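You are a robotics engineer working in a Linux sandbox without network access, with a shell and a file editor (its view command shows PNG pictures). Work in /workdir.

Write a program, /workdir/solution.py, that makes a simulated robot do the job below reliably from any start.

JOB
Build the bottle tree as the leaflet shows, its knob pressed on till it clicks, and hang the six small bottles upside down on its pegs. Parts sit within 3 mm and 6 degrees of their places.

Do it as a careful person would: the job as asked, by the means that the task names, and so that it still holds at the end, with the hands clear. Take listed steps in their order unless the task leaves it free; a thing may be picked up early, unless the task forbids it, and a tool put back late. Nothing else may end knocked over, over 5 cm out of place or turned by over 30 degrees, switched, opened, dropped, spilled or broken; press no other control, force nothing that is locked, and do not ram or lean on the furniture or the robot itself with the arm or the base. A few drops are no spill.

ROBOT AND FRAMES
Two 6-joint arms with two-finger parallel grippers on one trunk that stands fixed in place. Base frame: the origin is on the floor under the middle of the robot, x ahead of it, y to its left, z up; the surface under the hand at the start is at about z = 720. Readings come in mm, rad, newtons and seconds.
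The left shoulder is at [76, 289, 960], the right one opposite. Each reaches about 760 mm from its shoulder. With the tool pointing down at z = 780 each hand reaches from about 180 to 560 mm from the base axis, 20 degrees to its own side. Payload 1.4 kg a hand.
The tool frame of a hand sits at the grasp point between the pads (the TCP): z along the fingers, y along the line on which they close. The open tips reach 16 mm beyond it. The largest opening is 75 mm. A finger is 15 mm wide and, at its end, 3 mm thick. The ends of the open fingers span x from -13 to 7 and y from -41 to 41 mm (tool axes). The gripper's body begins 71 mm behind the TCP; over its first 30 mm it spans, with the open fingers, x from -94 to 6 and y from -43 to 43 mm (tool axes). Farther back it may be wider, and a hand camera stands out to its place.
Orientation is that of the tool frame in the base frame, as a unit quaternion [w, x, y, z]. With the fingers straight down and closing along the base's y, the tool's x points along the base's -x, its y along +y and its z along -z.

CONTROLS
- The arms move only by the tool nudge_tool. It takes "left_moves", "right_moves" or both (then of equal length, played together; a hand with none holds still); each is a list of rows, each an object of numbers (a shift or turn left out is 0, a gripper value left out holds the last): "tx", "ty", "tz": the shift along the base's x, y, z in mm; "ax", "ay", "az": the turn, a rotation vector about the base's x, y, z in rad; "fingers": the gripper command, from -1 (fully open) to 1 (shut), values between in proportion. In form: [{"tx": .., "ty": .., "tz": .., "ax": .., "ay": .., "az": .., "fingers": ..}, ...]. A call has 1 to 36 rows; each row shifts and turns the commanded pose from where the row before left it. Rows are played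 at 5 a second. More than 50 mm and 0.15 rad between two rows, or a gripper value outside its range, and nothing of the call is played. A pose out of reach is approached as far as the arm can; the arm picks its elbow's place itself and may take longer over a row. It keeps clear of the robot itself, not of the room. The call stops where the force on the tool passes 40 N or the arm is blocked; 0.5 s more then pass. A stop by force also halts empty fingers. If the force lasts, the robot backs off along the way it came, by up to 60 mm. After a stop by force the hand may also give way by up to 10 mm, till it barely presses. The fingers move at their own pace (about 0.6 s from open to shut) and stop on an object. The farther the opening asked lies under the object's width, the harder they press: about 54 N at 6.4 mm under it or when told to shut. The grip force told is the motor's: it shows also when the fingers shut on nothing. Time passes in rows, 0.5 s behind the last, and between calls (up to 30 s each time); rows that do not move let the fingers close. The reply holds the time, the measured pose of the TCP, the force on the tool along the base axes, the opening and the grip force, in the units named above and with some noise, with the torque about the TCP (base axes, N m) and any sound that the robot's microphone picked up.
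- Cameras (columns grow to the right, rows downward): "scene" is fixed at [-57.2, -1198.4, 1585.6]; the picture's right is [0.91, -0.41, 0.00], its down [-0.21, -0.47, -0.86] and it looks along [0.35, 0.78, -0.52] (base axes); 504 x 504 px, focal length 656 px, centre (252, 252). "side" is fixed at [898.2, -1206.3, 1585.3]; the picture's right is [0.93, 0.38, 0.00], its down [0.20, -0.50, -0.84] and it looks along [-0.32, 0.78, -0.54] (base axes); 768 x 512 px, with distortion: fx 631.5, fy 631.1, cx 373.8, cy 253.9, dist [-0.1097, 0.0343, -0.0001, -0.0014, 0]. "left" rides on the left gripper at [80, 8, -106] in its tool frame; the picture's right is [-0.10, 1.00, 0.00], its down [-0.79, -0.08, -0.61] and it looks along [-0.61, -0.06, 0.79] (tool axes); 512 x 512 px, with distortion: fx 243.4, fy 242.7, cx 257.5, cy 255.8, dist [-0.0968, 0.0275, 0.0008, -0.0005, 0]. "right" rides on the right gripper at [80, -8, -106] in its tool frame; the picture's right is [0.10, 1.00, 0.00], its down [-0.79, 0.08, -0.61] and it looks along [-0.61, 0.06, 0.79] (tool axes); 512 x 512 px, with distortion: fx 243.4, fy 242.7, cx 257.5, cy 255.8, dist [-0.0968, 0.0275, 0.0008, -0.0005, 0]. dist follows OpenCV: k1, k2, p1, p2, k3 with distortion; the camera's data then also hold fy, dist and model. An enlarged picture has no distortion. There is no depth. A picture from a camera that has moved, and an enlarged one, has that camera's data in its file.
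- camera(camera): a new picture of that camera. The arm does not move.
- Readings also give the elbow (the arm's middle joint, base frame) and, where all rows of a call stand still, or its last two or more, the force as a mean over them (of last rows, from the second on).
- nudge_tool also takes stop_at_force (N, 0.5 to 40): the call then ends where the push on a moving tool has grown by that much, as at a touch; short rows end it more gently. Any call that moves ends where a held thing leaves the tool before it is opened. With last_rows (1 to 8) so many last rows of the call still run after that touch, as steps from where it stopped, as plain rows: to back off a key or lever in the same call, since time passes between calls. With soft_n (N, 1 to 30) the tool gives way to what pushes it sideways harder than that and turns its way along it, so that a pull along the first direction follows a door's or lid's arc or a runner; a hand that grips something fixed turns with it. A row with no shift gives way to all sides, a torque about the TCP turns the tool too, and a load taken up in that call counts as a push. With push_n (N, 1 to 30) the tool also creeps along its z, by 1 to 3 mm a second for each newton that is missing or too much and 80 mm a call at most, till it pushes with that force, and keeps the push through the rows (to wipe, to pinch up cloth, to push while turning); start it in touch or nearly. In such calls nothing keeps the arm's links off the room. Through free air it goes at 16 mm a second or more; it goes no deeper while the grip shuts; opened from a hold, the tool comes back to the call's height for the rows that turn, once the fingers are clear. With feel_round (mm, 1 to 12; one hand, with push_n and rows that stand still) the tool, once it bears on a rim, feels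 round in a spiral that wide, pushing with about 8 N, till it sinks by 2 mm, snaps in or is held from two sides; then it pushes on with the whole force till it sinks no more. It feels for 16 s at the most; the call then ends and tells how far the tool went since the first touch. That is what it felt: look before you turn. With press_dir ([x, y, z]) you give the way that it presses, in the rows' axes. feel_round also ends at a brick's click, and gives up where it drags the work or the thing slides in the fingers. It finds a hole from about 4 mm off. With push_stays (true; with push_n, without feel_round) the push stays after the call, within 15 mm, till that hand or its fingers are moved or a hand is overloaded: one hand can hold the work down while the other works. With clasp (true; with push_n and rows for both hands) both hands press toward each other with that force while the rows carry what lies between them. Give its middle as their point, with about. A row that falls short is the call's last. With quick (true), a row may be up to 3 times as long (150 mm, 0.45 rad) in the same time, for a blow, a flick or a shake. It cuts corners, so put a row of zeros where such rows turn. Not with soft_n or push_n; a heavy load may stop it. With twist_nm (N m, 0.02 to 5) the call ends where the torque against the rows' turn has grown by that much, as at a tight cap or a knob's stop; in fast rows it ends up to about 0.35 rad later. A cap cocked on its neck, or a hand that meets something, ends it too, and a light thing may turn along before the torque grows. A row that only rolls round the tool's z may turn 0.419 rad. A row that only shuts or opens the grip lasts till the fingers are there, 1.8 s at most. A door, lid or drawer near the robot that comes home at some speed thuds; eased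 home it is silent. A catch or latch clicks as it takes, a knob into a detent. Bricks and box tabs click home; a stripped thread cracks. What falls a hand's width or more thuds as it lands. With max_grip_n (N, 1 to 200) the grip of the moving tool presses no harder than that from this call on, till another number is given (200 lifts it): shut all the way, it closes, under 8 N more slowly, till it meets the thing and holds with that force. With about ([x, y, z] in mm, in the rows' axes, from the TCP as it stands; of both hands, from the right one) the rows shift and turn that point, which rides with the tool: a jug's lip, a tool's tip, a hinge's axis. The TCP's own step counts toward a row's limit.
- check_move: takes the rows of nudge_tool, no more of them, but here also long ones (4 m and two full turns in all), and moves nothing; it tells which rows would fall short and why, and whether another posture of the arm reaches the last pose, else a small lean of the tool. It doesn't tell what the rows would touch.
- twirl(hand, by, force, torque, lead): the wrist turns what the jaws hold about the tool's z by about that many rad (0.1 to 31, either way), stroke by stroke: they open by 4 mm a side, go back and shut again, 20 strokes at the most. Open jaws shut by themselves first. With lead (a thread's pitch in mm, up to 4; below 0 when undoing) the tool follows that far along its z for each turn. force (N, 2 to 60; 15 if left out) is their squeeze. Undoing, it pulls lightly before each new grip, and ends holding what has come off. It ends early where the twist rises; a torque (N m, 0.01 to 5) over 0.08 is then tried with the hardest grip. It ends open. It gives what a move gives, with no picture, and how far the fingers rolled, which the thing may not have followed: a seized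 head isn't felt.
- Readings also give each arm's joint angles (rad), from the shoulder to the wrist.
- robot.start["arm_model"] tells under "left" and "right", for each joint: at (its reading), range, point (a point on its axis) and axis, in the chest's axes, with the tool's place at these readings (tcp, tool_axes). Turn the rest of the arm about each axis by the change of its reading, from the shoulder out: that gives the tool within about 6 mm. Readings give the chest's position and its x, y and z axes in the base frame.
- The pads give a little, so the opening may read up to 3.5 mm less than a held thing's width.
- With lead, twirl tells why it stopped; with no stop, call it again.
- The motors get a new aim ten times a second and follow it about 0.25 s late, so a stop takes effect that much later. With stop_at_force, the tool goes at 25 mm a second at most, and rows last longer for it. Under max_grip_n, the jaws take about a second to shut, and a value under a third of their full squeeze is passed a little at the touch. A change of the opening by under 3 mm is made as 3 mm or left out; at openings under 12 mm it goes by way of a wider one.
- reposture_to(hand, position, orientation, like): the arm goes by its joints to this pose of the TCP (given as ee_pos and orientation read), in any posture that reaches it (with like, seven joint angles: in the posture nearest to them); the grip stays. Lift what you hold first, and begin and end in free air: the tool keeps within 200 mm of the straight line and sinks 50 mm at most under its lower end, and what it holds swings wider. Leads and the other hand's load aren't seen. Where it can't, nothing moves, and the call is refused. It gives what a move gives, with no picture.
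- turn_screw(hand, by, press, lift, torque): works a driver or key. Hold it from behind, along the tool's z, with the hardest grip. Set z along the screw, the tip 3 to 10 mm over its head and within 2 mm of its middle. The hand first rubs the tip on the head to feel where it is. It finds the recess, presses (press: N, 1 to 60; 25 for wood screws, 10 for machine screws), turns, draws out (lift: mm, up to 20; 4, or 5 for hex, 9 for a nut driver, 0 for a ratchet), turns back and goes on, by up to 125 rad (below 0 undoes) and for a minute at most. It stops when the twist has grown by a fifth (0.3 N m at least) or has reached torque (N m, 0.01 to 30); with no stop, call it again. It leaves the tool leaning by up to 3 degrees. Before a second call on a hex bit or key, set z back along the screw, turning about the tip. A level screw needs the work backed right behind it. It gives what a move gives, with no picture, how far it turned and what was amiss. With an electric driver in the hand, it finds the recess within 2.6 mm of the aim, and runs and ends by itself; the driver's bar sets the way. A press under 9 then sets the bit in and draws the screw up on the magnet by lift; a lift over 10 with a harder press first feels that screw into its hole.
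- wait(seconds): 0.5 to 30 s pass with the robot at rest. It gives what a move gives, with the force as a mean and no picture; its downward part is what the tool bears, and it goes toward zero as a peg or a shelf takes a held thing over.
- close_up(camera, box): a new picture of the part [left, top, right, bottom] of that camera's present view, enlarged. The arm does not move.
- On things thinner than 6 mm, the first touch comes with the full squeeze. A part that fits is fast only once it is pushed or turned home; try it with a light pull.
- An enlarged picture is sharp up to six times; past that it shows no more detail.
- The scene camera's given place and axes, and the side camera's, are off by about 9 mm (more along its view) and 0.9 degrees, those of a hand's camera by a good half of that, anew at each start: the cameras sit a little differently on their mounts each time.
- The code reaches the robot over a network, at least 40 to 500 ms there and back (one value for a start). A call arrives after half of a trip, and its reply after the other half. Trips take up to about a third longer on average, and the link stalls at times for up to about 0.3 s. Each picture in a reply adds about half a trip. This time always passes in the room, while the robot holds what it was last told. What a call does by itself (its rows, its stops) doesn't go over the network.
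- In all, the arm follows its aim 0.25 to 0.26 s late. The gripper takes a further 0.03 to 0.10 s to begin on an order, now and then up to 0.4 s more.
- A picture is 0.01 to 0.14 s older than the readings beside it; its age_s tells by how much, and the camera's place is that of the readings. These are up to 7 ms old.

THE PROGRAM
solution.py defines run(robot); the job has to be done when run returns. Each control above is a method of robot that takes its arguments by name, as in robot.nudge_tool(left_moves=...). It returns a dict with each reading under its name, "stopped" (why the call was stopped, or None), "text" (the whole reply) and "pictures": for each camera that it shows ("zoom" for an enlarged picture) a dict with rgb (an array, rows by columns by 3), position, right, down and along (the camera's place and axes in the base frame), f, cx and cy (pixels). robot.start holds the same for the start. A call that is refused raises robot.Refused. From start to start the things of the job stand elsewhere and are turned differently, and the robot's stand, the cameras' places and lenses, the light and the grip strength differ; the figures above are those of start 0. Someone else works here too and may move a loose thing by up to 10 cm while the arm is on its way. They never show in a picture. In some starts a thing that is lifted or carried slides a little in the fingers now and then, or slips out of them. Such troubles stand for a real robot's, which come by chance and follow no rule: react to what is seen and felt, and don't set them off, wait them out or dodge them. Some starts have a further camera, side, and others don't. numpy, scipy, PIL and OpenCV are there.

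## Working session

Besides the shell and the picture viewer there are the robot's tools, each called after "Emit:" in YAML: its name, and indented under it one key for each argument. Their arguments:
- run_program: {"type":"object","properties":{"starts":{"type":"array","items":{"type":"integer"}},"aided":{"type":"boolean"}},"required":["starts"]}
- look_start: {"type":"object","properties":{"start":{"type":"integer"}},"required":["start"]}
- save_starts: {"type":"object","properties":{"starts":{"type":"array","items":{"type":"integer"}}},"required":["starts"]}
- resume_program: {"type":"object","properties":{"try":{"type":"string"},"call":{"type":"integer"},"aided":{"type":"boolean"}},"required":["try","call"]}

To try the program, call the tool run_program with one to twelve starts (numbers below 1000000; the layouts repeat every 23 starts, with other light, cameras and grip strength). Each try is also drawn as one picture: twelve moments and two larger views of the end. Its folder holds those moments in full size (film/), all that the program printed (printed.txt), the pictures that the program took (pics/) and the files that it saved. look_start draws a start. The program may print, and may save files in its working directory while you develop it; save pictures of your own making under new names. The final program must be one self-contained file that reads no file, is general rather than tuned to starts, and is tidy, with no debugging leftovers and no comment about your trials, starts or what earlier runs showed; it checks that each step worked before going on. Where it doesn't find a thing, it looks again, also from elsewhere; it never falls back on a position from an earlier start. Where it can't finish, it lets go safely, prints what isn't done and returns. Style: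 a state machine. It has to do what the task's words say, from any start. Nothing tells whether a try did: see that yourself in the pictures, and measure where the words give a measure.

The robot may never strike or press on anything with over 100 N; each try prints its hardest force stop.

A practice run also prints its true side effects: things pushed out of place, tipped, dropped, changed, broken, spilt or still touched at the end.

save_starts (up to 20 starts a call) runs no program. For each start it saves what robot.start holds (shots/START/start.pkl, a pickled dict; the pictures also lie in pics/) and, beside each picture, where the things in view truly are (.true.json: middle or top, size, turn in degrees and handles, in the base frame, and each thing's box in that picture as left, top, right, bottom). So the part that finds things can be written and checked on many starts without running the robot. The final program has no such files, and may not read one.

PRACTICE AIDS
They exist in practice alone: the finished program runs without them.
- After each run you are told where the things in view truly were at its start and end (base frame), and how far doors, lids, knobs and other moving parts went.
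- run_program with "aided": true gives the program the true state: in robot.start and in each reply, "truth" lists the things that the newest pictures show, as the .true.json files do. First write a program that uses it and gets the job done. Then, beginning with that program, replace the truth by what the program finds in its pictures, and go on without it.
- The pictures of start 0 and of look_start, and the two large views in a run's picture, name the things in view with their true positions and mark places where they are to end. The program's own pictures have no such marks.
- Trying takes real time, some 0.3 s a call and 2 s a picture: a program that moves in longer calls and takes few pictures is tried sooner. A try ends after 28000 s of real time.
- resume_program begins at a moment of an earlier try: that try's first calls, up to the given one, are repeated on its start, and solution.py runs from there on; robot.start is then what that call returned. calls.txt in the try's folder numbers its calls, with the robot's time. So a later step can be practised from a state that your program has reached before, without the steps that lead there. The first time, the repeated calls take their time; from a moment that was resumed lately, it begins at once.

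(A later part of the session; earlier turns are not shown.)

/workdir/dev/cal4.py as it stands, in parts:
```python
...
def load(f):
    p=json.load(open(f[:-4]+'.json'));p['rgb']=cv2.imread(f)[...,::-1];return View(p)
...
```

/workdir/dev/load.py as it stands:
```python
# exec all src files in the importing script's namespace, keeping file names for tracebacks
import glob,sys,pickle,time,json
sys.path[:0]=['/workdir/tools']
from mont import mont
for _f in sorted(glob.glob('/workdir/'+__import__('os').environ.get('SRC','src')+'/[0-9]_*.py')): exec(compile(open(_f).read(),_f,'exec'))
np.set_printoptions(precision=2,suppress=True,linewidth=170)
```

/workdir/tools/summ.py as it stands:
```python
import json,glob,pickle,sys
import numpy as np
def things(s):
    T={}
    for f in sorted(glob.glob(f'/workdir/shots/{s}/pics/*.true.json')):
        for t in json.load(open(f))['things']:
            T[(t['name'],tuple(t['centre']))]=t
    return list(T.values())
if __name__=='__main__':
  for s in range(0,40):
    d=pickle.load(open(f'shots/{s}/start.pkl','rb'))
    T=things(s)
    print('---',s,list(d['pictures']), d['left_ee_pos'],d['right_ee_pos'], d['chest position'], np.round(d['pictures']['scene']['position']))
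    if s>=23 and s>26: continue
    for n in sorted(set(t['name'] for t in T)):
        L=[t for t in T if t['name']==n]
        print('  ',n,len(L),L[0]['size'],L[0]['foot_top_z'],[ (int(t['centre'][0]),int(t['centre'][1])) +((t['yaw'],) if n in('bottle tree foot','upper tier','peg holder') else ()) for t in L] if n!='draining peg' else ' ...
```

```bash
cd /workdir && sed -n 380,760p src/8_job.py
```

```text
            return self.choose
        if self.part.parent in SIDE:
            return self.put_down
        raise Setback('there is no way to turn the tree')

    def make_room(self):
        """Moves the tree away from a part that has fallen where neither hand can take it."""
        away = self.planner.spot(self.foot) - self.planner.spot(self.barred)
        self.doubt(self.barred)
        if self.tier.parent is self.foot and norm(away) < 2 * TREE_RADIUS:
            self.move_tree((20 if norm(away) > TRAY else 60) * DEG, self.planner.leeway(unit(away), 45, self.barred))
        raise Setback(f'neither hand can take the {self.barred.shape.name}', weight=2)

    def fetch(self):
        """Takes the part and lifts it. A pick that fails is ranked lower the next time."""
        hand = self.pick.hand
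        self.motion.park(OTHER[hand])
        self.planner.failed.append((hand, self.part, self.pick.hold))
        self.take(self.pick)
        self.planner.failed.clear()
        self.seize(self.pick)
        self.ways_out[hand] = self.pick.hold.lifted(self.belief.pose(hand)), None
        self.leave(hand)
        return self.choose

    def hand_over(self):
        """A part changes hands if it cannot be set in as it was taken, as a bottle held by its neck."""
        hand, seat = self.fitting.hand, self.fitting.seat
        holds = sorted(seat.kind.fitting, key=lambda hold: hold.cost + self.planner.fitting(
            hand, hold, hold.grasp, self.part, [seat], NO_TURN)[0])
        return self.choose if self.pass_on(holds) else self.put_down

    def pass_on(self, holds):
        """Gives the part to the other hand, in the first of the holds that there is room for."""
        giver, opening = self.pick.hand, self.pick.hold.opening
        for q, pick in filter(None, (self.planner.meeting(self.pick, hold) for hold in holds)):
            self.motion.park(pick.hand)
            self.motion.travel(giver, q)
            self.take(pick)
            self.seize(pick)
            del self.ways_out[pick.hand]
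            self.let_go(giver, opening)
            return True
        return False

    def approach(self):
        """Brings the part before its seat, and looks at the two from all sides.

        A seat that does not show well is sought anew; if the survey finds it, it is only hidden from here.
        """
        hand, kind, motion = self.pick.hand, self.fitting.seat.kind, self.motion
        motion.park(OTHER[hand])
        motion.travel(hand, motion.joints(hand, self.tool_at(kind.depth + STAND_OFF)))
        self.expect(hand, self.fitting.seat.owner, self.part)
        if norm(self.miss()[:2]) > 25:
            raise Setback(f'the tree or the {kind.shape.name} has moved')
        self.ways_out[hand] = self.tool_at(kind.depth + STAND_OFF), None
        motion.slide(hand, self.tool_at(kind.depth + 12), SLOW)
        fits = self.eyes.fits(self.target(), self.look_at_entry(all_round=True))
        trouble = f'the {self.target().shape.name} does not show where it should'
        if fits and max(fit.quality for _, fit, _ in fits) < FAIR_FIT and trouble not in self.setbacks:
            self.belief.loosen(self.foot, table_doubt(FOOT, self.foot.local, 5, 0.2))
            self.doubt(self.target())
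            raise Setback(trouble)
        self.arms.heard, self.went_home, self.regrips = '', False, 0
        return self.enter

    def enter(self):
        """Aims the part and pecks at the seat till it finds its way in; a drift that repeats is allowed for."""
        hand, kind, motion = self.pick.hand, self.fitting.seat.kind, self.motion
        weights = np.array([1, 1, 0.3, 35, 35, 25 if kind.shape.period else 5])

        def move_tip(out, aside=(0, 0)):
            tool, goal = self.belief.pose(hand), self.seat_at(out) @ shift(*aside)
            motion.slide(hand, shift(*(goal - tool @ self.tip())[:3, 3]) @ tool, SLOW, free=False)

        drifts = [np.zeros(2)]
        for peck in range(5):
            for _ in range(2):
                motion.trim(hand, self.seat_at(kind.depth + ENTRY_GAP), self.tip(), weights, 0.9)
                self.look_at_entry()
                if norm(self.miss()[:2]) < 1.2:
                    break
            aside = -np.median(drifts, 0).clip(-IN_LINE, IN_LINE) * (peck > 1)
            move_tip(kind.depth - ENTRY_DEPTH, aside)
            miss = self.watch()
            if miss[2] < kind.depth - 2.5 and norm(miss[:2]) < IN_LINE:
                return self.feed
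            drifts.append(miss[:2] - aside)
            move_tip(kind.depth + 12)
            self.watch(all_round=True)
        raise Setback(f'the {kind.shape.name} does not go onto its seat')

    def feed(self):
        """Moves the part along its seat in growing strides, for as long as it goes freely."""
        goal, stride = self.fitting.seat.kind.depth - ENTRY_DEPTH, 5
        while goal > 0 and (miss := self.miss())[2] < goal + 1.8 and norm(miss[:2]) < 4:
            goal = max(miss[2] - stride, -1)
            self.motion.slide(self.pick.hand, self.tool_at(goal), SLOW if stride < 20 else CAREFUL, free=False)
            stride = min(2 * stride, 30)
        return self.press

    def press(self):
        """Presses the part home, harder each time that it does not give.

        Twisting eases a tight fit, and a force steeper than the seat keeps the tree from sliding.
        """
        hand, kind = self.pick.hand, self.fitting.seat.kind
        forces, out, gain = list(kind.forces), self.miss()[2], 0.0
        while forces:
            rows = np.arange(1, 21 if out > NEARLY_HOME and kind.twist else 11)
            twists = spin(2, kind.twist * (out > HOME) * np.sin(rows * np.pi / 5))
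            tips = self.seat_at((out - rows / len(rows) * np.clip(gain, 1, max(5, kind.depth / 5))).clip(-1))
            roomy = self.planner.allows(hand, tips @ twists @ inverse(self.tip()), self.pick.hold.width, LEAST_MARGIN)
            twists[~roomy] = HERE
            self.motion.press(hand, tips @ twists @ inverse(self.tip()), self.tip(),
                              -forces[0] * unit(tips[0, :3, 2] + 0.7 * UP))
            if self.clicked():
                return self.release
            miss = self.watch()
            out, gain = miss[2], out - miss[2]
            if norm(miss[:2]) > (IN_LINE if out > kind.depth else BESIDE):
                break
            if self.part is not self.knob and gain < 3 and out < (HOME if gain > 0.5 else NEARLY_HOME):
                self.went_home = True
                return self.release
            if gain < 3:
                del forces[0]
        if self.would_stay():
            return self.release
        raise Setback(f'the {kind.shape.name} does not go home')

    def release(self):
        """Leaves the part on its seat and draws the hand back."""
        out = 0 if self.part.shape is BOTTLE else max(self.miss()[2], 0)
        self.pick.grasp = inverse(self.part.local)
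        self.jostled()
        self.sit(out)
        self.fitting.seat.part, self.unchecked = self.part, True
        self.let_go(self.pick.hand, self.pick.hold.opening)
        return self.check

    def check(self):
        """Sees that the part sits home by itself.

        A white end before a white ground can deceive, so one that went home and has had two more presses is home.
        """
        self.expect(self.pick.hand, self.part)
        if self.part is self.knob and not self.clicked():
            return self.regrip
        proven = self.went_home and self.regrips > 1
        if self.part.shape in (TIER, PEG) and not proven and self.stands_out() > NEARLY_HOME:
            return self.regrip
        self.setbacks, self.turns, self.unchecked = [], 0, False
        return self.choose

    def regrip(self):
        """Takes hold of a part that is not quite home, to press it again."""
        self.setbacks += [f'the {self.part.shape.name} stands proud of its seat'] * 2
        if len(self.setbacks) >= PATIENCE:
            self.unseat(self.part)
            return self.give_up
        self.take(self.pick)
        self.unseat(self.part)
        self.seize(self.pick)
        self.regrips += 1
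        self.ways_out[self.pick.hand] = self.tool_at(self.fitting.seat.kind.depth + STAND_OFF), None
        return self.press

    def put_down(self):
        """Leaves the part on the table, where either hand can take it anew."""
        self.setbacks.append(f'the {self.part.shape.name} cannot be brought to its place')
        self.set_down()
        self.expect(self.pick.hand, self.part)
        return self.choose if len(self.setbacks) < PATIENCE else self.give_up

    def set_down(self):
        """Lowers the part onto a free spot, from a hold in which it can rest there."""
        part, motion, kind = self.part, self.motion, KINDS[self.part.shape]
        if self.pick.hold in kind.fitting and self.pick.hold not in kind.resting:
            self.pass_on(kind.resting)
        spots = (self.planner.free_spot(self.pick, rest) for rest in (*kind.rests, *shift(z=12) @ part.shape.falls))
        hand, place = self.pick.hand, next((spot for spot in spots if spot is not None), None)
        if place is None:
            raise Setback(f'there is no room to put the {part.shape.name} down')
        motion.park(OTHER[hand])
        motion.travel(hand, motion.joints(hand, shift(z=LIFT) @ place @ inverse(part.local)))
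        self.eyes.look(hand, part)
        self.ways_out[hand] = self.belief.pose(hand), None
        motion.slide(hand, shift(z=-2) @ place @ inverse(part.local), SLOW, free=False)
        self.belief.put(part, None, place, table_doubt(part.shape, place, 4, 0.05))
        self.let_go(hand, self.pick.hold.opening)

    # The states that end a setback, or the job.

    def recover(self):
        """Sees what the hands still hold, and gets them into the open."""
        for arm in self.arms.values():
            if not arm.aim_known:
                arm.jump_to(arm.q)
        if self.pick and self.part.parent in SIDE:
            slipped = self.arms[self.pick.hand].opening < 0.45 * self.pick.hold.width
            if self.is_on_seat(0) and (slipped or self.clicked()):
                return self.release
            if self.would_stay():
                return self.press
            if slipped:
                self.arms[self.pick.hand].load = 0.0
                self.lose(self.part)
                self.doubt(self.part, *(body for body in self.belief.things() if body.parent is None))
        for hand in list(self.ways_out):
            self.leave(hand)
        return self.choose

    def inspect(self):
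        """A last look from all sides, with the hands clear. What does not show from here is left to the survey."""
        for hand in SIDE:
            self.motion.park(hand)
        trouble = 'a part does not show on the tree'
        if trouble not in self.setbacks:
            views, parts = self.eyes.all_round(), (self.foot, self.tier, self.knob, *self.bottles)
            self.doubt(*(part for part in parts if not self.is_there(part, views)))
            if self.sought:
                raise Setback(trouble)
        print('The bottle tree is built and the six bottles hang on it.')

    def give_up(self):
        """Lets go where nothing can fall, and tells what is missing."""
        print(f'Not done: {", ".join(self.undone()) or "the last check"}; {self.setbacks[-1]}.')
        for _ in range(3):
            try:
                if self.recover() in (self.release, self.press):
                    self.release()
                if self.pick and self.part.parent in SIDE:
                    self.set_down()
                for hand in SIDE:
                    self.motion.park(hand)
                return
            except TROUBLES as trouble:
                print(f'While letting go: {trouble}.')


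def run(robot):
    Job(robot).run()
```

```bash
cd /workdir && cp solution.py tmp/solution_033.py && rm -rf tmp/src_033 && cp -r src tmp/src_033 && cat tools/build.py && cat exp/r.py && sed -n 1,169p src/1_geometry.py
```

```text
import glob,sys
def source(debug=False,upto='9'):
    files=[f for f in sorted(glob.glob('/workdir/src/[0-9]_*.py')) if f.split('/')[-1][0]<=upto]
    s=''.join(open(f).read().rstrip('\n')+'\n\n\n' for f in files)
    if debug: s+=open('/workdir/src/debug.py').read()
    return s.rstrip('\n')+'\n'
if __name__=='__main__':
    s=source('debug' in sys.argv[1:])
    for extra in sys.argv[1:]:
        if extra.endswith('.py'): s+='\n\n'+open(extra).read()
    compile(s,'solution.py','exec');open('/workdir/solution.py','w').write(s);print(s.count('\n'),'lines')
def STOP_AT(job, names):
    return len(SETBACKS) >= 12
@patch(Eyes, 'settle')
def _settle(old, self, body, views, *a):
    before = body.local
    old(self, body, views, *a)
    if body.local is not before:
        log('  settled', label(self.belief, body), step_of_pose(inverse(before) @ body.local) * [1, 1, 1, 57, 57, 57])
"""Builds the bottle tree as its leaflet shows and hangs the six bottles on its pegs.

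The arms and cameras are not where they are read to be, so one Kalman filter holds their errors
together with the poses of all things, and every picture is matched against models of the parts.
A state machine works through the leaflet on top of that. Lengths are in mm, angles in rad.
"""
from dataclasses import dataclass, replace
from functools import lru_cache

import cv2
import numpy as np
from scipy.linalg import block_diag
from scipy.sparse.csgraph import dijkstra
from scipy.spatial import ConvexHull
from scipy.spatial.transform import Rotation

# ------------------------------------------------------------------------------------- geometry

TABLE = 720.0
UP, LEVEL = np.array([0.0, 0.0, 1.0]), np.array([1.0, 1.0, 0.0])
DEG = np.pi / 180


def norm(v):
    return np.linalg.norm(v, axis=-1)


def unit(v):
    v = np.asarray(v, float)
    return v / np.maximum(norm(v), 1e-12)[..., None]


def ramp(value, low, high):
    return np.clip((value - low) / (high - low), 0, 1)


def pose(axes=np.eye(3), place=(0, 0, 0)):
    """4 x 4 poses; like most of this section it takes whole arrays of them."""
    axes, place = np.asarray(axes, float), np.asarray(place, float)
    T = np.zeros(np.broadcast_shapes(axes.shape[:-2], place.shape[:-1]) + (4, 4))
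    T[..., :3, :3], T[..., :3, 3], T[..., 3, 3] = axes, place, 1
    return T


def shift(x=0.0, y=0.0, z=0.0):
    return pose(place=np.stack(np.broadcast_arrays(x, y, z), -1))


def spin(axis, angle):
    """Turn about axis 0, 1 or 2."""
    angle = np.asarray(angle, float)
    T = np.zeros(angle.shape + (4, 4))
    i, j = (axis + 1) % 3, (axis + 2) % 3
    T[..., axis, axis] = T[..., 3, 3] = 1
    T[..., i, i] = T[..., j, j] = np.cos(angle)
    T[..., j, i], T[..., i, j] = np.sin(angle), -np.sin(angle)
    return T


def inverse(T):
    axes = np.swapaxes(T[..., :3, :3], -1, -2)
    return pose(axes, -(axes @ T[..., :3, 3:])[..., 0])


def carry(T, points):
    """Points of the frame T, given in the frame around it."""
    place = T[..., None, :3, 3] if T.ndim > 2 else T[:3, 3]
    return np.asarray(points, float) @ np.swapaxes(T[..., :3, :3], -1, -2) + place


def pose_of_step(step):
    """A step is a shift and a rotation vector."""
    return pose(Rotation.from_rotvec(step[..., 3:]).as_matrix(), step[..., :3])


def step_of_pose(T):
    return np.concatenate([T[..., :3, 3], Rotation.from_matrix(T[..., :3, :3]).as_rotvec()], -1)


def adjoint(T):
    """Takes a small step in the frame T to the same motion in the frame around it."""
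    axes = T[:3, :3]
    return np.block([[axes, np.cross(T[:3, 3], axes.T).T], [np.zeros((3, 3)), axes]])


def yaw_of(T):
    return np.arctan2(T[..., 1, 0], T[..., 0, 0])


def spread(*sigmas):
    """Covariance of independent errors."""
    return np.diag(np.square(np.hstack(sigmas).astype(float)))


HERE, FLIP = np.eye(4), spin(0, np.pi)


# ----------------------------------------------------------------------------------- kinematics

SIDE = {'left': 1.0, 'right': -1.0}
OTHER = {'left': 'right', 'right': 'left'}
SHOULDER = {hand: np.array([60.0, 300.0 * side, 960.0]) for hand, side in SIDE.items()}
SHOULDER_LINK, UPPER_ARM, WRIST_LINK = 20.0, 264.0, 74.0
FOREARM = np.array([245.0, 0.0, 60.0])
WRIST_TO_TCP = np.array([44.0, 0.0, 166.3])
TOOL = spin(1, np.pi / 2) @ shift(*WRIST_TO_TCP)
JOINT_AXES = (2, 1, 1, 1, 2, 0)
JOINT_LOW = np.array([-2.58, -1.535, -1.2, -1.535, -1.535, -2.059])
JOINT_HIGH = np.array([2.58, 2.059, 1.483, 1.535, 1.535, 2.059])
LINK_MASSES = ((0.0, (0, 0, 0)), (1.2, (0, 0, 132)), (1.0, (130, 0, 55)), (0.45, (60, 0, 50)),
               (0.35, (20, 0, 0)), (0.75, (81, 0, -9)))


def link_frames(hand, q):
    """The frames behind each of the six joints."""
    q = np.asarray(q, float)
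    places = (SHOULDER[hand], (SHOULDER_LINK, 0, 0), (0, 0, UPPER_ARM), FOREARM,
              (WRIST_LINK, 0, 0), (0, 0, 0))
    frames = [np.eye(4)]
    for joint, (axis, place) in enumerate(zip(JOINT_AXES, places)):
        link = spin(axis, q[..., joint])
        link[..., :3, 3] = place
        frames.append(frames[-1] @ link)
    return frames[1:]


def tool_pose(hand, q):
    return link_frames(hand, q)[-1] @ TOOL


def joints_for(hand, T):
    """Joint angles for tool poses, and the room they leave (below zero: out of reach)."""
    wrist = T[..., :3, 3] - T[..., :3, :3] @ WRIST_TO_TCP - SHOULDER[hand]
    base = np.arctan2(wrist[..., 1], wrist[..., 0])
    M = spin(2, -base)[..., :3, :3] @ T[..., :3, :3] @ TOOL[:3, :3].T
    pitch = np.arctan2(-M[..., 2, 0], M[..., 0, 0])
    out = norm(wrist[..., :2]) - SHOULDER_LINK - WRIST_LINK * np.cos(pitch)
    high = wrist[..., 2] + WRIST_LINK * np.sin(pitch)
    fore = norm(FOREARM)
    stretch = (out ** 2 + high ** 2 - UPPER_ARM ** 2 - fore ** 2) / (2 * UPPER_ARM * fore)
    bend = np.arccos(np.clip(stretch, -1, 1))
    lift = np.arctan2(out, high) - np.arctan2(fore * np.sin(bend), UPPER_ARM + fore * np.cos(bend))
    elbow = bend - np.arctan2(FOREARM[0], FOREARM[2])
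    q = np.stack([base, lift, elbow, pitch - lift - elbow, np.arcsin(np.clip(M[..., 1, 0], -1, 1)),
                  np.arctan2(-M[..., 1, 2], M[..., 1, 1])], -1)
    return q, np.minimum(np.minimum(q - JOINT_LOW, JOINT_HIGH - q).min(-1), bend - 0.25)


def joint_steps(hand, q):
    """Columns: the motion that each joint gives the tool, as a small step in the base frame."""
    frames = link_frames(hand, q)
    axes = np.array([frame[:3, axis] for frame, axis in zip(frames, JOINT_AXES)])
    return np.vstack([np.cross([frame[:3, 3] for frame in frames], axes).T, axes.T])


def gravity_torques(hand, q, load):
    """N m at the joints, with a load in kg between the fingers."""
    frames, steps = link_frames(hand, q), joint_steps(hand, q)
    weights = [(link, mass, carry(frames[link], middle))
               for link, (mass, middle) in enumerate(LINK_MASSES)]
    weights.append((5, load, (frames[5] @ TOOL)[:3, 3]))
    return sum(-0.00981 * mass * (np.r_[UP, np.cross(place, UP)] @ steps) * (np.arange(6) <= link)
               for link, mass, place in weights)


def read_pose(hand, reply):
    w, x, y, z = reply[hand + '_orientation']
    return pose(Rotation.from_quat([x, y, z, w]).as_matrix(), reply[hand + '_ee_pos'])
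```

```bash
cd /workdir && for r in 022_start174 024_start197 025_start220 025_start243 030_start312; do echo == $r; ls runs/$r; grep -n -i -E "gather|cannot reach|Setback|setback" runs/$r/log.txt | head -12; done; ls dev shots/13 shots/36
```

```text
== 022_start174
log.txt
ov
printed.txt
snap
solution.py
21:== gather @15 t13 cpu14 
== 024_start197
calls.txt
film.png
log.txt
ov
printed.txt
snap
solution.py
21:== gather @15 t13 cpu13 
45:== gather @33 t54 cpu14 
62:  !! SETBACK drop
81:== gather @51 t70 cpu17 
102:== gather @66 t93 cpu19 
213:  !! SETBACK drop
339:  !! SETBACK drop
581:  !! SETBACK the peg does not go home
1310:  !! SETBACK neither hand can take the bottle
1325:  !! SETBACK neither hand can take the bottle
1334:  !! SETBACK neither hand can take the bottle
1349:  !! SETBACK neither hand can take the bottle
== 025_start220
calls.txt
film.png
log.txt
ops.pkl
ov
printed.txt
snap
solution.py
21:== gather @15 t14 cpu15 
47:== gather @38 t61 cpu17 
58:  !! SETBACK the right hand cannot reach there
65:== gather @53 t79 cpu18 
1085:  !! SETBACK a move was cut short (stopped in row 7 (left hand): the held thing left the tool; the commanded pose is now the measured one)
1123:  !! SETBACK there is no way to turn the tree
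1128:  !! SETBACK there is no way to turn the tree
1132:  !! SETBACK there is no way to turn the tree
1136:  !! SETBACK there is no way to turn the tree
1140:  !! SETBACK there is no way to turn the tree
1144:  !! SETBACK there is no way to turn the tree
1148:  !! SETBACK there is no way to turn the tree
== 025_start243
calls.txt
film.png
log.txt
ops.pkl
ov
printed.txt
snap
solution.py
21:== gather @15 t12 cpu16 
45:== gather @36 t54 cpu19 
54:  !! SETBACK the right hand cannot reach there
61:== gather @46 t69 cpu19 
== 030_start312
calls.txt
film.png
log.txt
ops.pkl
ov
printed.txt
solution.py
21:== gather @15 t12 cpu11 
48:== gather @41 t49 cpu13 
57:  !! SETBACK the right hand cannot reach there
64:== gather @54 t63 cpu14 
143:  !! SETBACK the knob is not where it was
841:  !! SETBACK the peg does not show where it should
dev:
cal1.py
cal2.py
cal3.py
cal4.py
cal5.py
cal6.py
cases.py
col.py
collect.py
crop.py
d_way.py
exp1.py
fall.py
filt.py
filt2.py
filt3.py
filt4.py
filt5.py
finger.py
grip.py
kin.py
load.py
mk_ways.py
moves.py
ovs.py
par.sh
prof.py
reach1.py
reach2.py
rec.py
replay.py
resid.py
rests.py
seat.py
show.py
stiff.py
stiff2.py
stiff3.py
sysid.py
sysid2.py
t1.py
t_197.py
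t_220.py
t_all.py
t_astray.py
t_astray2.py
t_astray3.py
t_b.py
t_bias.py
t_bias2.py
t_bias3.py
t_chk.py
t_fall.py
t_far.py
t_far2.py
t_far3.py
t_find.py
t_holds.py
t_insp.py
t_meet.py
t_meet2.py
t_meet3.py
t_mem.py
t_noway.py
t_one.py
t_plan.py
t_rep.py
t_same.py
t_smoke.py
t_survey.py
t_survey2.py
t_sync.py
t_synth.py
t_tumble.py
t_up.py
t_way.py
tmp_a.py
tmp_b.py
v1.py
v2.py
vis0.py

shots/13:
pics
start.pkl

shots/36:
pics
start.pkl
```

```bash
cd /workdir && sed -n 1,95p runs/030_start312/log.txt | cut -c1-230; echo ......; sed -n 45,85p runs/025_start220/log.txt | cut -c1-230;  echo ......; sed -n 45,80p runs/025_start243/log.txt | cut -c1-230
```

```text
== begin @0 t0 cpu0 
  #1 t1 repos l0 p[ 276.8  189.4 1054.6] F[ 0.4  0.1 -2.5] w75.0 g0.0
  #2 t2 repos r0 p[ 278.7 -183.7 1060.1] F[-2.1 -1.  -2.1] w75.0 g0.0
  #4 t5 nudge l9 p[ 328.1  250.2 1027.4] F[3.6 0.2 3.2] w75.0 g0.1
  #6 t7 nudge r9 p[ 328.4 -251.7 1027.3] F[ 3.8 -0.2  2.3] w75.0 g0.1
  #8 t10 nudge l9 p[ 350.5  349.  1049.4] F[-4.9 -0.5 -3.8] w75.0 g0.2
  #10 t12 nudge r9 p[ 351.7 -348.5 1047.8] F[-3.8  1.1 -3.7] w75.0 g0.0
== survey @10 t12 cpu0 
  find foot0 True [ 495.6 -164.3  720. ] yaw -21 up 1.00
  find hold0 True [437.7 136.8 720. ] yaw 81 up 1.00
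  find tier0 True [617.9 110.2 720. ] yaw 49 up 1.00
  find bott0 True [ 417.2 -376.1  720. ] yaw 0 up 1.00
  find bott1 True [ 509.1 -428.4  720. ] yaw -0 up 1.00
  find bott2 True [ 719.2 -212.8  719.9] yaw -0 up 1.00
  find bott3 True [ 831.2 -221.3  719.9] yaw -0 up 1.00
  find bott4 True [ 368.9 -493.4  720. ] yaw -0 up 1.00
  find bott5 True [ 616.9 -602.6  720. ] yaw -0 up 1.00
  find knob0 True [618.  334.9 720. ] yaw -0 up 1.00
== choose @14 t12 cpu11 
  #15 look scene f439 foot0:q0.88 tier0:q0.84 bott0:q0.99 bott1:q1.00 bott2:q1.00 bott3:q1.00 bott4:q0.94 bott5:q0.85 knob0:q0.91
== gather @15 t12 cpu11 
== fetch @15 t12 cpu11 right bott2
  #16 t26 nudge l9 p[ 300.   333.5 1016.2] F[ 3.6 -0.9  3.4] w75.0 g0.1
  #17 t29 nudge r13 p[ 645.7 -228.8  831. ] F[-7.5 -1.1  1.9] w51.9 g0.0
  #18 look right f243 bott2:q0.83s29d2 bott3:q0.75d2
  confirm bott2 True
  #23 t32 nudge r9 p[ 716.  -213.2  833.7] F[-11.6  -1.6   1. ] w51.9 g0.1
  #24 look right f286 bott2:q0.79
  #25 t34 nudge r2 p[ 718.2 -214.8  835.6] F[-5.  -0.3  1.6] w51.9 g0.0
  #26 t34 nudge r2 p[ 718.5 -213.8  835.8] F[-4.6 -0.7  1.7] w51.9 g0.1
  #27 t35 nudge r2 p[ 719.5 -212.6  837.4] F[-1.4  0.1  3. ] w51.9 g0.1
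  trim [ 3.4  1.   0.7 -0.2  0.5  0.5] -> [-1.4 -0.7  1.3 -0.5 -0.7  0.1]
  #28 t36 nudge r1 p[ 719.8 -212.7  837.8] F[-8.2 -0.8  1.7] w23.8 g58.0
  #29 t39 nudge r8 p[ 720.2 -215.   891.6] F[-1.1  1.2 -5.2] w23.8 g58.3
== choose @29 t39 cpu12 
== put_down @29 t39 cpu12 
  #30 t42 nudge r16 p[ 525.9 -513.6  883.6] F[ 1.2 -2.   0.8] w23.8 g57.8
  #31 look right f243 foot0:q0.65 bott1:q0.83s19d2 bott2:q0.71d4 bott3:q0.86 bott5:q0.87s24d4
  #32 t45 nudge r10 p[ 534.1 -515.3  838.8] F[ 0.1 -0.8  3. ] w23.8 g58.1
  #33 t46 nudge r2 p[ 534.2 -516.   839. ] F[-1.7  1.4  0. ] w23.8 g58.2
  #34 t47 nudge r1 p[ 534.2 -515.9  839.1] F[ 0.2 -0.3 -1.3] w51.7 g0.1
  #35 t49 nudge r7 p[ 475.4 -526.4  868. ] F[ 4.8 -3.9 -1.5] w51.7 g0.2
  #36 look right f243 foot0:q0.91s14 bott1:q0.85s12 bott2:q0.59s11d11 bott3:q0.94s9 bott4:q0.81s9 bott5:q0.91
  settled bott2 [-8.9 -3.3 -0.  -0.  -0.  -0. ]
  confirm bott2 True
== choose @40 t49 cpu13 
  #41 look scene f439 foot0:q0.88 hold0:q0.91 tier0:q0.83 bott0:q0.99 bott1:q0.84 bott2:q0.95 bott3:q1.00 bott4:q0.98 bott5:q0.81 knob0:q0.89 peg0:q0.96 peg1:q0.72 peg2:q0.93 peg3:q0.65 peg4:q0.97 peg5:q0.94
== gather @41 t49 cpu13 
== fetch @41 t49 cpu13 right bott3
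  #42 t55 nudge r20 p[ 750.8 -214.2  827.1] F[0.8 0.3 3.2] w51.7 g0.0
  #43 look right f243 bott3:q0.91s32d2
  confirm bott3 True
  #48 t58 nudge r8 p[ 806.1 -223.1  830.4] F[-14.7  -0.7   3.7] w51.7 g0.1
  #49 look right f1270 bott3:q0.87s32
  #50 t60 nudge r2 p[ 810.7 -224.1  844.6] F[ 2.1  0.1 -0.1] w51.7 g0.0
  trim [13.7  2.4 -2.1 -0.4  1.6 -0.8] -> [-1.   1.4  0.3  0.3 -1.9 -0.3]
  !! SETBACK the right hand cannot reach there
== recover @50 t60 cpu14 
  #51 t60 nudge r2 p[ 810.8 -223.6  844.8] F[-2.7 -0.6 -0.1] w51.7 g0.1
  #52 t61 nudge r1 p[ 811.  -223.6  845.1] F[-2.2 -0.6  0.2] w51.7 g0.1
  #53 t63 nudge r7 p[ 758.7 -227.9  837. ] F[ 9.4  0.8 -3.6] w51.7 g0.1
== choose @53 t63 cpu14 
  #54 look scene f439 foot0:q0.88 hold0:q0.88s9 tier0:q0.83 bott0:q0.99 bott1:q1.00 bott2:q0.92 bott3:q1.00 bott4:q0.92 bott5:q0.82 knob0:q0.89 peg0:q0.98 peg1:q0.69 peg2:q0.94 peg3:q0.67 peg4:q0.97 peg5:q0.93
== gather @54 t63 cpu14 
== fetch @54 t63 cpu14 right bott3
  #55 t65 nudge r4 p[ 754.7 -224.8  844.6] F[ 9.1  1.9 -3.5] w51.7 g0.0
  #56 look right f243 bott3:q0.96s15
  #57 t67 nudge r7 p[ 805.  -222.2  844.9] F[-14.   -2.3   2.6] w51.7 g0.1
  #58 look right f1231 bott3:q0.91s18
  #59 t68 nudge r2 p[ 806.8 -223.6  850.6] F[ 0.5 -0.5  0.5] w51.7 g0.0
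  #60 t69 nudge r2 p[ 806.8 -224.1  851.7] F[-0.3 -1.4  0.5] w51.7 g0.1
  trim [ 6.7  3.1 -1.7 -0.5  0.8 -0.3] -> [-1.   1.4 -0.3  0.7 -0.9 -0. ]
  #61 t71 nudge r6 p[ 821.6 -226.4  847.9] F[-9.1 -0.6  2.3] w51.7 g0.1
  #62 t72 nudge r1 p[ 821.6 -226.6  848. ] F[-7.9 -0.7  3.1] w24.6 g57.8
  #63 t74 nudge r8 p[ 823.7 -227.   914.4] F[ 5.3  0.8 -4.1] w24.6 g58.2
== choose @63 t74 cpu14 
== put_down @63 t74 cpu14 
  #64 t80 nudge r25 p[401.6 329.6 900.4] F[ -6.  -10.1   0.3] w24.6 g58.0
  #65 look right f243 bott3:q0.83s21d4
  #66 t84 nudge r11 p[405.6 332.  846.5] F[-4.9 -8.9  1.8] w24.6 g58.2
  #67 t84 nudge r2 p[406.3 330.4 843.8] F[ 0.  -1.6 -0.7] w24.6 g58.2
  #68 t85 nudge r1 p[406.2 330.5 843.7] F[-1.7 -3.6  0.6] w51.7 g0.1
  #69 t87 nudge r7 p[374.8 266.5 829.9] F[ 2.9  5.8 -5. ] w51.7 g0.1
  #70 look right f243 hold0:q0.39 bott3:q0.74s11d7 knob0:q0.97d4 peg5:q1.00s9
== choose @70 t87 cpu15 
  #71 look scene f439 foot0:q0.87 hold0:q0.86 tier0:q0.83 bott0:q1.00 bott1:q0.91 bott2:q0.97 bott3:q0.93d9 bott4:q0.96 bott5:q0.84 knob0:q0.89d4 peg0:q0.96 peg1:q0.72 peg2:q0.93 peg3:q0.80 peg4:q0.98 peg5:q0.99
== fetch @71 t87 cpu15 left tier0
  #72 t94 nudge r25 p[ 288.9 -333.4 1014.4] F[3.2 0.4 2.5] w51.7 g0.0
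  #73 t97 nudge l13 p[586.8 157.1 834.9] F[-8.3  1.  -0.1] w62.9 g0.1
  #74 look left f243 foot0:q0.73 hold0:q0.91s9 tier0:q0.91d6 bott0:q0.69 bott1:q0.78 bott2:q0.51 bott4:q0.65 bott5:q0.98s18 peg0:q0.88 peg2:q0.90 peg4:q0.84
  #75 t100 nudge l8 p[615.8 105.8 808.1] F[-8.5  3.2  2.3] w62.9 g0.0
  #76 look left f441 tier0:q0.81s12
  #77 t101 nudge l2 p[616.  103.3 810.6] F[ 1.6 -0.7  0.4] w62.9 g0.0
  #78 t102 nudge l2 p[614.8 104.7 809.4] F[-1.   0.8  0.1] w62.9 g0.1
  trim [ 0.   2.3 -1.3 -0.3  0.2  0.6] -> [-1.8  0.2 -1.1  0.3 -0.1  0.4]
......
== choose @37 t61 cpu17 
  #38 look scene f412 foot0:q0.86 tier0:q0.83 bott0:q0.93 bott1:q1.00 bott2:q1.00 bott3:q0.86 bott4:q0.81 bott5:q0.98 knob0:q0.95 peg0:q1.00 peg1:q0.99 peg2:q1.00
== gather @38 t61 cpu17 
== fetch @38 t61 cpu17 right bott1
  #39 t67 nudge r20 p[ 748.1 -213.4  823.4] F[2.  0.2 1.9] w52.4 g0.0
  #40 look right f243 bott1:q0.97s28
  confirm bott1 True
  #45 t71 nudge r8 p[ 803.3 -222.6  830.1] F[-13.9  -1.1   2.9] w52.4 g0.0
  #46 look right f1194 bott1:q0.85s18
  #47 t72 nudge r2 p[ 803.1 -226.1  831.5] F[12.1  1.3 -4.5] w52.4 g0.1
  #48 t74 nudge r2 p[ 803.9 -226.   833.5] F[-0.1 -0.8  0.9] w52.4 g0.0
  #49 t75 nudge r2 p[ 804.2 -225.8  832.6] F[ 7.5  1.5 -1.4] w52.4 g0.0
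  trim [ 4.6  4.1 -2.1 -0.3  0.6 -0.1] -> [ 1.6  0.3 -1.5 -0.  -1.   0. ]
  !! SETBACK the right hand cannot reach there
== recover @49 t75 cpu18 
  #50 t76 nudge r2 p[ 804.2 -225.4  832.8] F[ 5.3  0.1 -1.7] w52.4 g0.1
  #51 t77 nudge r1 p[ 804.2 -225.4  832.8] F[ 5.3  0.2 -1.1] w52.4 g0.1
  #52 t79 nudge r7 p[ 754.7 -228.6  833.8] F[10.1  0.7 -3.4] w52.4 g0.0
== choose @52 t79 cpu18 
  #53 look scene f412 foot0:q0.86 tier0:q0.83 bott0:q0.79 bott1:q1.00 bott2:q1.00 bott3:q1.00 bott4:q0.77 bott5:q1.00 knob0:q0.95 peg0:q1.00 peg1:q0.97 peg2:q1.00
== gather @53 t79 cpu18 
== fetch @53 t79 cpu18 right bott1
  #54 t81 nudge r4 p[ 751.8 -225.6  843.2] F[10.3  1.4 -3.7] w52.4 g0.1
  #55 look right f243 bott1:q0.98s18
  #56 t84 nudge r7 p[ 803.3 -221.9  842.7] F[-13.6  -1.    3.8] w52.4 g0.0
  #57 look right f1148 bott1:q0.48
  #58 look right f243 bott1:q0.85s28
  confirm bott1 True
  #63 t87 nudge r2 p[ 803.6 -222.7  844.9] F[-4.5 -0.1  1.8] w52.4 g0.0
  #64 t88 nudge r2 p[ 804.1 -224.1  846.3] F[2.7 0.9 0.6] w52.4 g0.0
  trim [ 3.3  2.7 -1.1 -0.3  0.3  0.1] -> [-0.   0.5 -0.8  0.7 -0.4 -0.1]
  #65 t90 nudge r6 p[ 818.3 -224.5  844.6] F[-11.3  -0.6   4. ] w52.4 g0.1
  #66 t91 nudge r1 p[ 818.2 -224.3  843.8] F[-11.7  -1.6   3.5] w24.8 g57.9
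  #67 t94 nudge r8 p[ 820.2 -223.   922.4] F[ 6.7  1.  -4.5] w24.8 g57.6
== choose @67 t94 cpu19 
== put_down @67 t94 cpu19 
  #68 t99 nudge r23 p[389.7 341.2 895.2] F[-6.2 -9.9  0.4] w24.8 g57.9
  #69 look right f243 bott1:q0.73d3
  #70 t103 nudge r12 p[391.2 340.  845.1] F[-7.1 -7.2  2. ] w24.8 g58.2
  #71 t104 nudge r2 p[390.3 339.2 845.2] F[-0.4  0.4 -1.1] w24.8 g58.3
  #72 t105 nudge r1 p[390.4 339.  845.2] F[ 1.4  2.6 -0.5] w51.9 g0.1
......
== gather @36 t54 cpu19 
== fetch @36 t54 cpu19 right bott1
  #37 t61 nudge r22 p[ 755.7 -233.6  836.6] F[0.1 0.1 3.1] w51.9 g0.1
  #38 look right f243 bott1:q0.96s10
  #39 t63 nudge r7 p[ 806.3 -228.4  830.8] F[-14.9  -1.3   3.2] w51.9 g0.0
  #40 look right f1183 bott1:q0.91s27
  #41 t65 nudge r2 p[ 809.1 -225.5  839.8] F[11.7  1.2 -4.1] w51.9 g0.2
  #42 t66 nudge r2 p[ 810.2 -225.   842.9] F[ 2.2 -0.2  0.9] w51.9 g0.1
  trim [12.2 -2.5 -1.2  0.2  1.5 -0.3] -> [-0.3  1.3  0.9 -0.7 -1.8 -0.6]
  !! SETBACK the right hand cannot reach there
== recover @42 t66 cpu19 
  #43 t67 nudge r2 p[ 810.1 -224.6  843.1] F[ 3.1  0.4 -0.7] w51.9 g0.1
  #44 t67 nudge r1 p[ 810.2 -224.6  843. ] F[ 2.   0.3 -0.2] w51.9 g0.0
  #45 t69 nudge r7 p[ 758.7 -224.7  841. ] F[ 9.6  1.8 -2.9] w51.9 g0.1
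== choose @45 t69 cpu19 
  #46 look scene f473 foot0:q0.76 hold0:q0.94 tier0:q0.92 bott0:q0.70 bott1:q0.98 bott2:q0.94 bott4:q0.64 bott5:q0.86 knob0:q0.59 peg0:q0.81 peg1:q0.90 peg2:q0.63 peg3:q0.87 peg4:q0.77 peg5:q0.91
== gather @46 t69 cpu19 
== fetch @46 t69 cpu19 right bott1
  #47 t71 nudge r4 p[ 754.8 -226.   843.9] F[ 9.1  0.8 -4.4] w51.9 g0.0
  #48 look right f243 bott1:q0.97s10
  #49 t74 nudge r7 p[ 804.7 -225.1  841.7] F[-14.1  -1.1   4. ] w51.9 g0.1
  #50 look right f1152 bott1:q0.94s11
  #51 t75 nudge r2 p[ 807.4 -224.6  850.6] F[-9.5 -1.5  2.8] w51.9 g0.0
  trim [ 9.   1.7 -0.4 -0.3  1.   0.3] -> [ 0.2  1.5  1.1  0.2 -1.1 -0.2]
  #52 t77 nudge r6 p[ 820.8 -226.8  849.6] F[-11.6  -0.1   2.8] w51.9 g0.0
  #53 t78 nudge r1 p[ 821.7 -226.6  849.7] F[-2.7 -0.7  3.1] w24.6 g59.0
  #54 t80 nudge r8 p[ 823.4 -225.2  912.9] F[-2.1  0.8 -5.1] w24.6 g58.1
== choose @54 t80 cpu20 
== put_down @54 t80 cpu20 
  #55 t86 nudge r22 p[481.3 281.2 899.9] F[ -6.7 -11.9  -0.2] w24.4 g58.0
  #56 look right f243 bott1:q0.69s25d6
  #57 t90 nudge r12 p[480.7 280.1 847.5] F[-5.4 -9.5  3.1] w24.4 g57.8
  #58 t91 nudge r2 p[481.3 279.  847.6] F[ 0.2 -0.9  0.5] w24.4 g58.0
  #59 t92 nudge r1 p[481.2 279.  847.5] F[-0.3 -1.2  1. ] w52.4 g0.1
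  #60 t94 nudge r7 p[422.7 239.6 838.9] F[ 3.   6.9 -4.5] w52.4 g0.1
  #61 look right f243 tier0:q0.99 bott0:q0.71s14 bott1:q0.89s20d16 knob0:q0.72s9 peg3:q0.88 peg4:q0.71 peg5:q0.79s15
```

```bash
cd /workdir && cat dev/t_far3.py dev/t_all.py; sed -n 1,60p dev/t_plan.py; python - <<'E'
import json,glob,numpy as np
for s in range(40):
    seen={}
    for f in glob.glob(f'shots/{s}/pics/*.true.json'):
        d=json.load(open(f))
        things=d if isinstance(d,list) else d.get('things',d)
        for t in things:
            seen[(t['name'],tuple(t.get('middle',t.get('top',()))))]=t
    b=[k[1] for k in seen if 'bottle' in k[0] and 'tree' not in k[0]]
    r=[(round(min(np.hypot(p[0]-60,p[1]-300),np.hypot(p[0]-60,p[1]+300))),p) for p in b]
    print(s,sorted(r)[-1:])
E
```

```text
from replay import *
quiet()
np.set_printoptions(precision=2,suppress=True,linewidth=200)
for n in (33,):
    J,_=job_at('024_start197',n,go=False);B,P=J.belief,J.planner
    b=P.outlying()[0];k=KINDS[BOTTLE];hand='right'
    print(B.errors['right'][:6]*1000, JOINT_LOW, JOINT_HIGH)
    for R in (760,765,770,774,777,781):
      place=B.pose(b).copy();out=(place[:3,3]-SHOULDER[hand])*LEVEL;place[:3,3]-=unit(out)*(norm(out)-R)
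      for hold in k.standing[3:]:
        grasps=(place@k.spins@hold.grasp)[:,None]
        poses=np.concatenate([grasps@shift(z=-BACK_OFF*np.array([1,.5,.2,0])),hold.lifted(grasps)],1)
        q,room=joints_for('right',poses);s=room.min(1).argmax()
        print(R,k.standing.index(hold),'room',(room[s]*100).round(),q[s,3],P.effort(hand,poses)[1][s].round(1),P.clearance('right',q[s],hand_balls(52),P.solids(),P.resting_balls('left'),900))
from t_fall import *
import os
for s in map(int,sys.argv[1:]):
    J,_=world(s,0);J.gathered=0;ideal(J);t0=time.time();o=play(J,lambda:False)
    H=np.concatenate([h for _,h in J.heights])
    print(s,o.replace('fetc:','').replace(' appr','.').replace(' hand','>').replace('turn','T').replace(' ',''),J.rows,'%.0fs'%(time.time()-t0),len(H),(H>340).sum(),(H>375).sum(),(np.array(J.xs)<285).sum(),
          ' '.join('%.0f'%(h.max()/10)+(';' if f else '/%.0f@%.0f'%(h[-1]/10,y/10)) for (f,h),y in zip(J.heights,J.ys)) if os.environ.get('V') else '',flush=True)
from load import *
from summ import things
def layout(s):
    T=things(s);g=lambda n:[t for t in T if t['name']==n];P=lambda t,y=0:shift(*t['centre'][:2],720)@spin(2,(t['yaw']+y)*DEG)
    t=g('upper tier')[0]
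    return dict(foot=P(g('bottle tree foot')[0],30),holder=P(g('peg holder')[0]),bottles=[P(t) for t in g('small sauce bottle')],tier=P(t,-30),knob=P(g('top knob')[0]))
class Rb:
    start=pickle.load(open('/workdir/shots/0/start.pkl','rb'))
def test(s,stop=None):
    J=Job(Rb);B=J.belief;P=J.planner;L=layout(s);Z=np.eye(6)*1e-6;t0=time.time();J.sought=[]
    for n in('foot','holder','tier','knob'): B.put(getattr(J,n),None,L[n],Z)
    for b,T in zip(J.bottles,L['bottles']): B.put(b,None,T,Z)
    for b,T in zip(J.pegs,HOLES): B.put(b,J.holder,T,Z)
    J.eyes.look=lambda *a:None
    def go(h,q,op=OPEN,plan=True):
        if plan:
            try: n=len(paced(h,P.way(h,q,op),BRISK))
            except Setback: print('[noway]',h,B.pose(h)[:3,3],tool_pose(h,q)[:3,3],[b.shape.name for b in B.things() if b.parent==h]);n=0
            rows.append(n)
        B.visit({**B.postures,h:Posture(q,np.zeros(6),op)})
    at=lambda h,T,op,plan=False:go(h,joints_for(h,T)[0],op,plan)
    rows=[]
    for h in SIDE: go(h,P.rest(h),plan=False)
    def park(h):
        if abs(B.joints[h]-P.rest(h)).max()>.1: go(h,P.rest(h))
    out=f"{s} foot {L['foot'][:2,3]} "
    try:
      for _ in range(90):
        st=J.choose()
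        if st==J.gather: st=st()
        pk,f=J.pick,J.fitting;h=pk.hand;part=pk.part
        if st==J.inspect: break
        if st==J.turn:
            J.turns+=1
            if part.parent in SIDE: park(h);out+='*'
            pk,a=P.turning(J.tier,f.turn);h=pk.hand;park(OTHER[h]);at(h,B.pose(J.tier)@pk.grasp@shift(z=-70),64,True)
            J.foot.local=a[-1]@J.foot.local;at(h,B.pose(J.tier)@pk.grasp@shift(z=-70),64);out+=f'({h[0]}{yaw_of(a[-1])/DEG:.0f} x{J.foot.local[0,3]:.0f})'
        elif st==J.fetch:
            park(OTHER[h]);G=B.pose(part)@pk.grasp
            at(h,G@shift(z=-70),pk.hold.opening,True);at(h,G,pk.hold.width);B.attach(part,h);at(h,shift(z=LIFT)@G,pk.hold.width)
        elif st==J.hand_over:
            q,p2=P.meeting(part,f.hold);park(p2.hand)
            go(h,q,pk.hold.width);G=B.pose(part)@p2.grasp;at(p2.hand,G@shift(z=-70),OPEN,True);at(p2.hand,G,53);B.attach(part,p2.hand);at(h,B.pose(h)@shift(z=-70),50);out+=f'{h[0]}{B.pose(part)[2,3]:.0f}>';J.pick=p2
        elif st==J.put_down:
            park(OTHER[h]);T=P.free_spot(part,pk.hold.opening,h if part.shape is BOTTLE else OTHER[h]);G=T@inverse(part.local);at(h,shift(z=LIFT)@G,pk.hold.width,True);B.put(part,None,T,Z);at(h,G@shift(z=-70),pk.hold.opening);out+=f'[down {T[0,3]:.0f},{T[1,3]:.0f}]'
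            J.setbacks.append('');assert len(J.setbacks)<5,'LOOP'
        elif st==J.approach:
            park(OTHER[h]);at(h,J.tool_at(f.seat.kind.depth+30),pk.hold.width,True);at(h,J.tool_at(0),pk.hold.width);B.attach(part,f.seat.owner);f.seat.part=part;at(h,B.pose(h)@shift(z=-70),pk.hold.opening)
            J.turns=0;J.setbacks=[];out+=f"{h[0].upper()}{np.degrees(np.arctan2(f.hold.grasp[2,0],f.hold.grasp[2,2])):.0f} "
    except (Setback,AssertionError) as e: out+='!!'+str(e)
    print(out,f'| rows {sum(rows)} max {max(rows or [0])} {time.time()-t0:.0f}s',flush=True)
    return J
if __name__=='__main__':
    for s in map(int,sys.argv[1:]): test(s)Traceback (most recent call last):
  File "<stdin>", line 10, in <module>
IndexError: tuple index out of range
```

Emit:
look_start:
  start: 404

```text
t: 0.0
left_ee_pos: [300.6, 391.8, 954.1]
left_orientation: [-0.018, -0.008, 1.0, 0.003]
left_wrist_force: [0.6, -0.2, 0.0]
left_wrist_torque: [-0.05, -0.04, 0.01]
left_gripper_width: 75.0
left_grip_force: 0.1
left_joint angles: [-0.305, 0.14, 0.0, 1.787, 1.25, 1.587, -0.29]
left_elbow: [113.9, 316.9, 1221.0]
right_ee_pos: [317.7, -232.8, 1019.5]
right_orientation: [-0.004, -0.005, 1.0, 0.003]
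right_wrist_force: [0.1, 0.1, -0.4]
right_wrist_torque: [0.01, 0.0, 0.01]
right_gripper_width: 75.0
right_grip_force: 0.0
right_joint angles: [0.216, 0.157, 0.0, 1.499, 1.491, 1.566, 0.208]
right_elbow: [119.9, -286.8, 1221.1]
chest position: [0.1, 0.1, 959.7]
chest axes: [[1.0, 0.0, 0.0], [0.0, 1.0, 0.0], [0.0, 0.0, 1.0]]
pictures: runs/034_start404/pics/000_scene.png, runs/034_start404/pics/000_right.png, runs/034_start404/pics/000_left.png, runs/034_start404/pics/000_side.png
```

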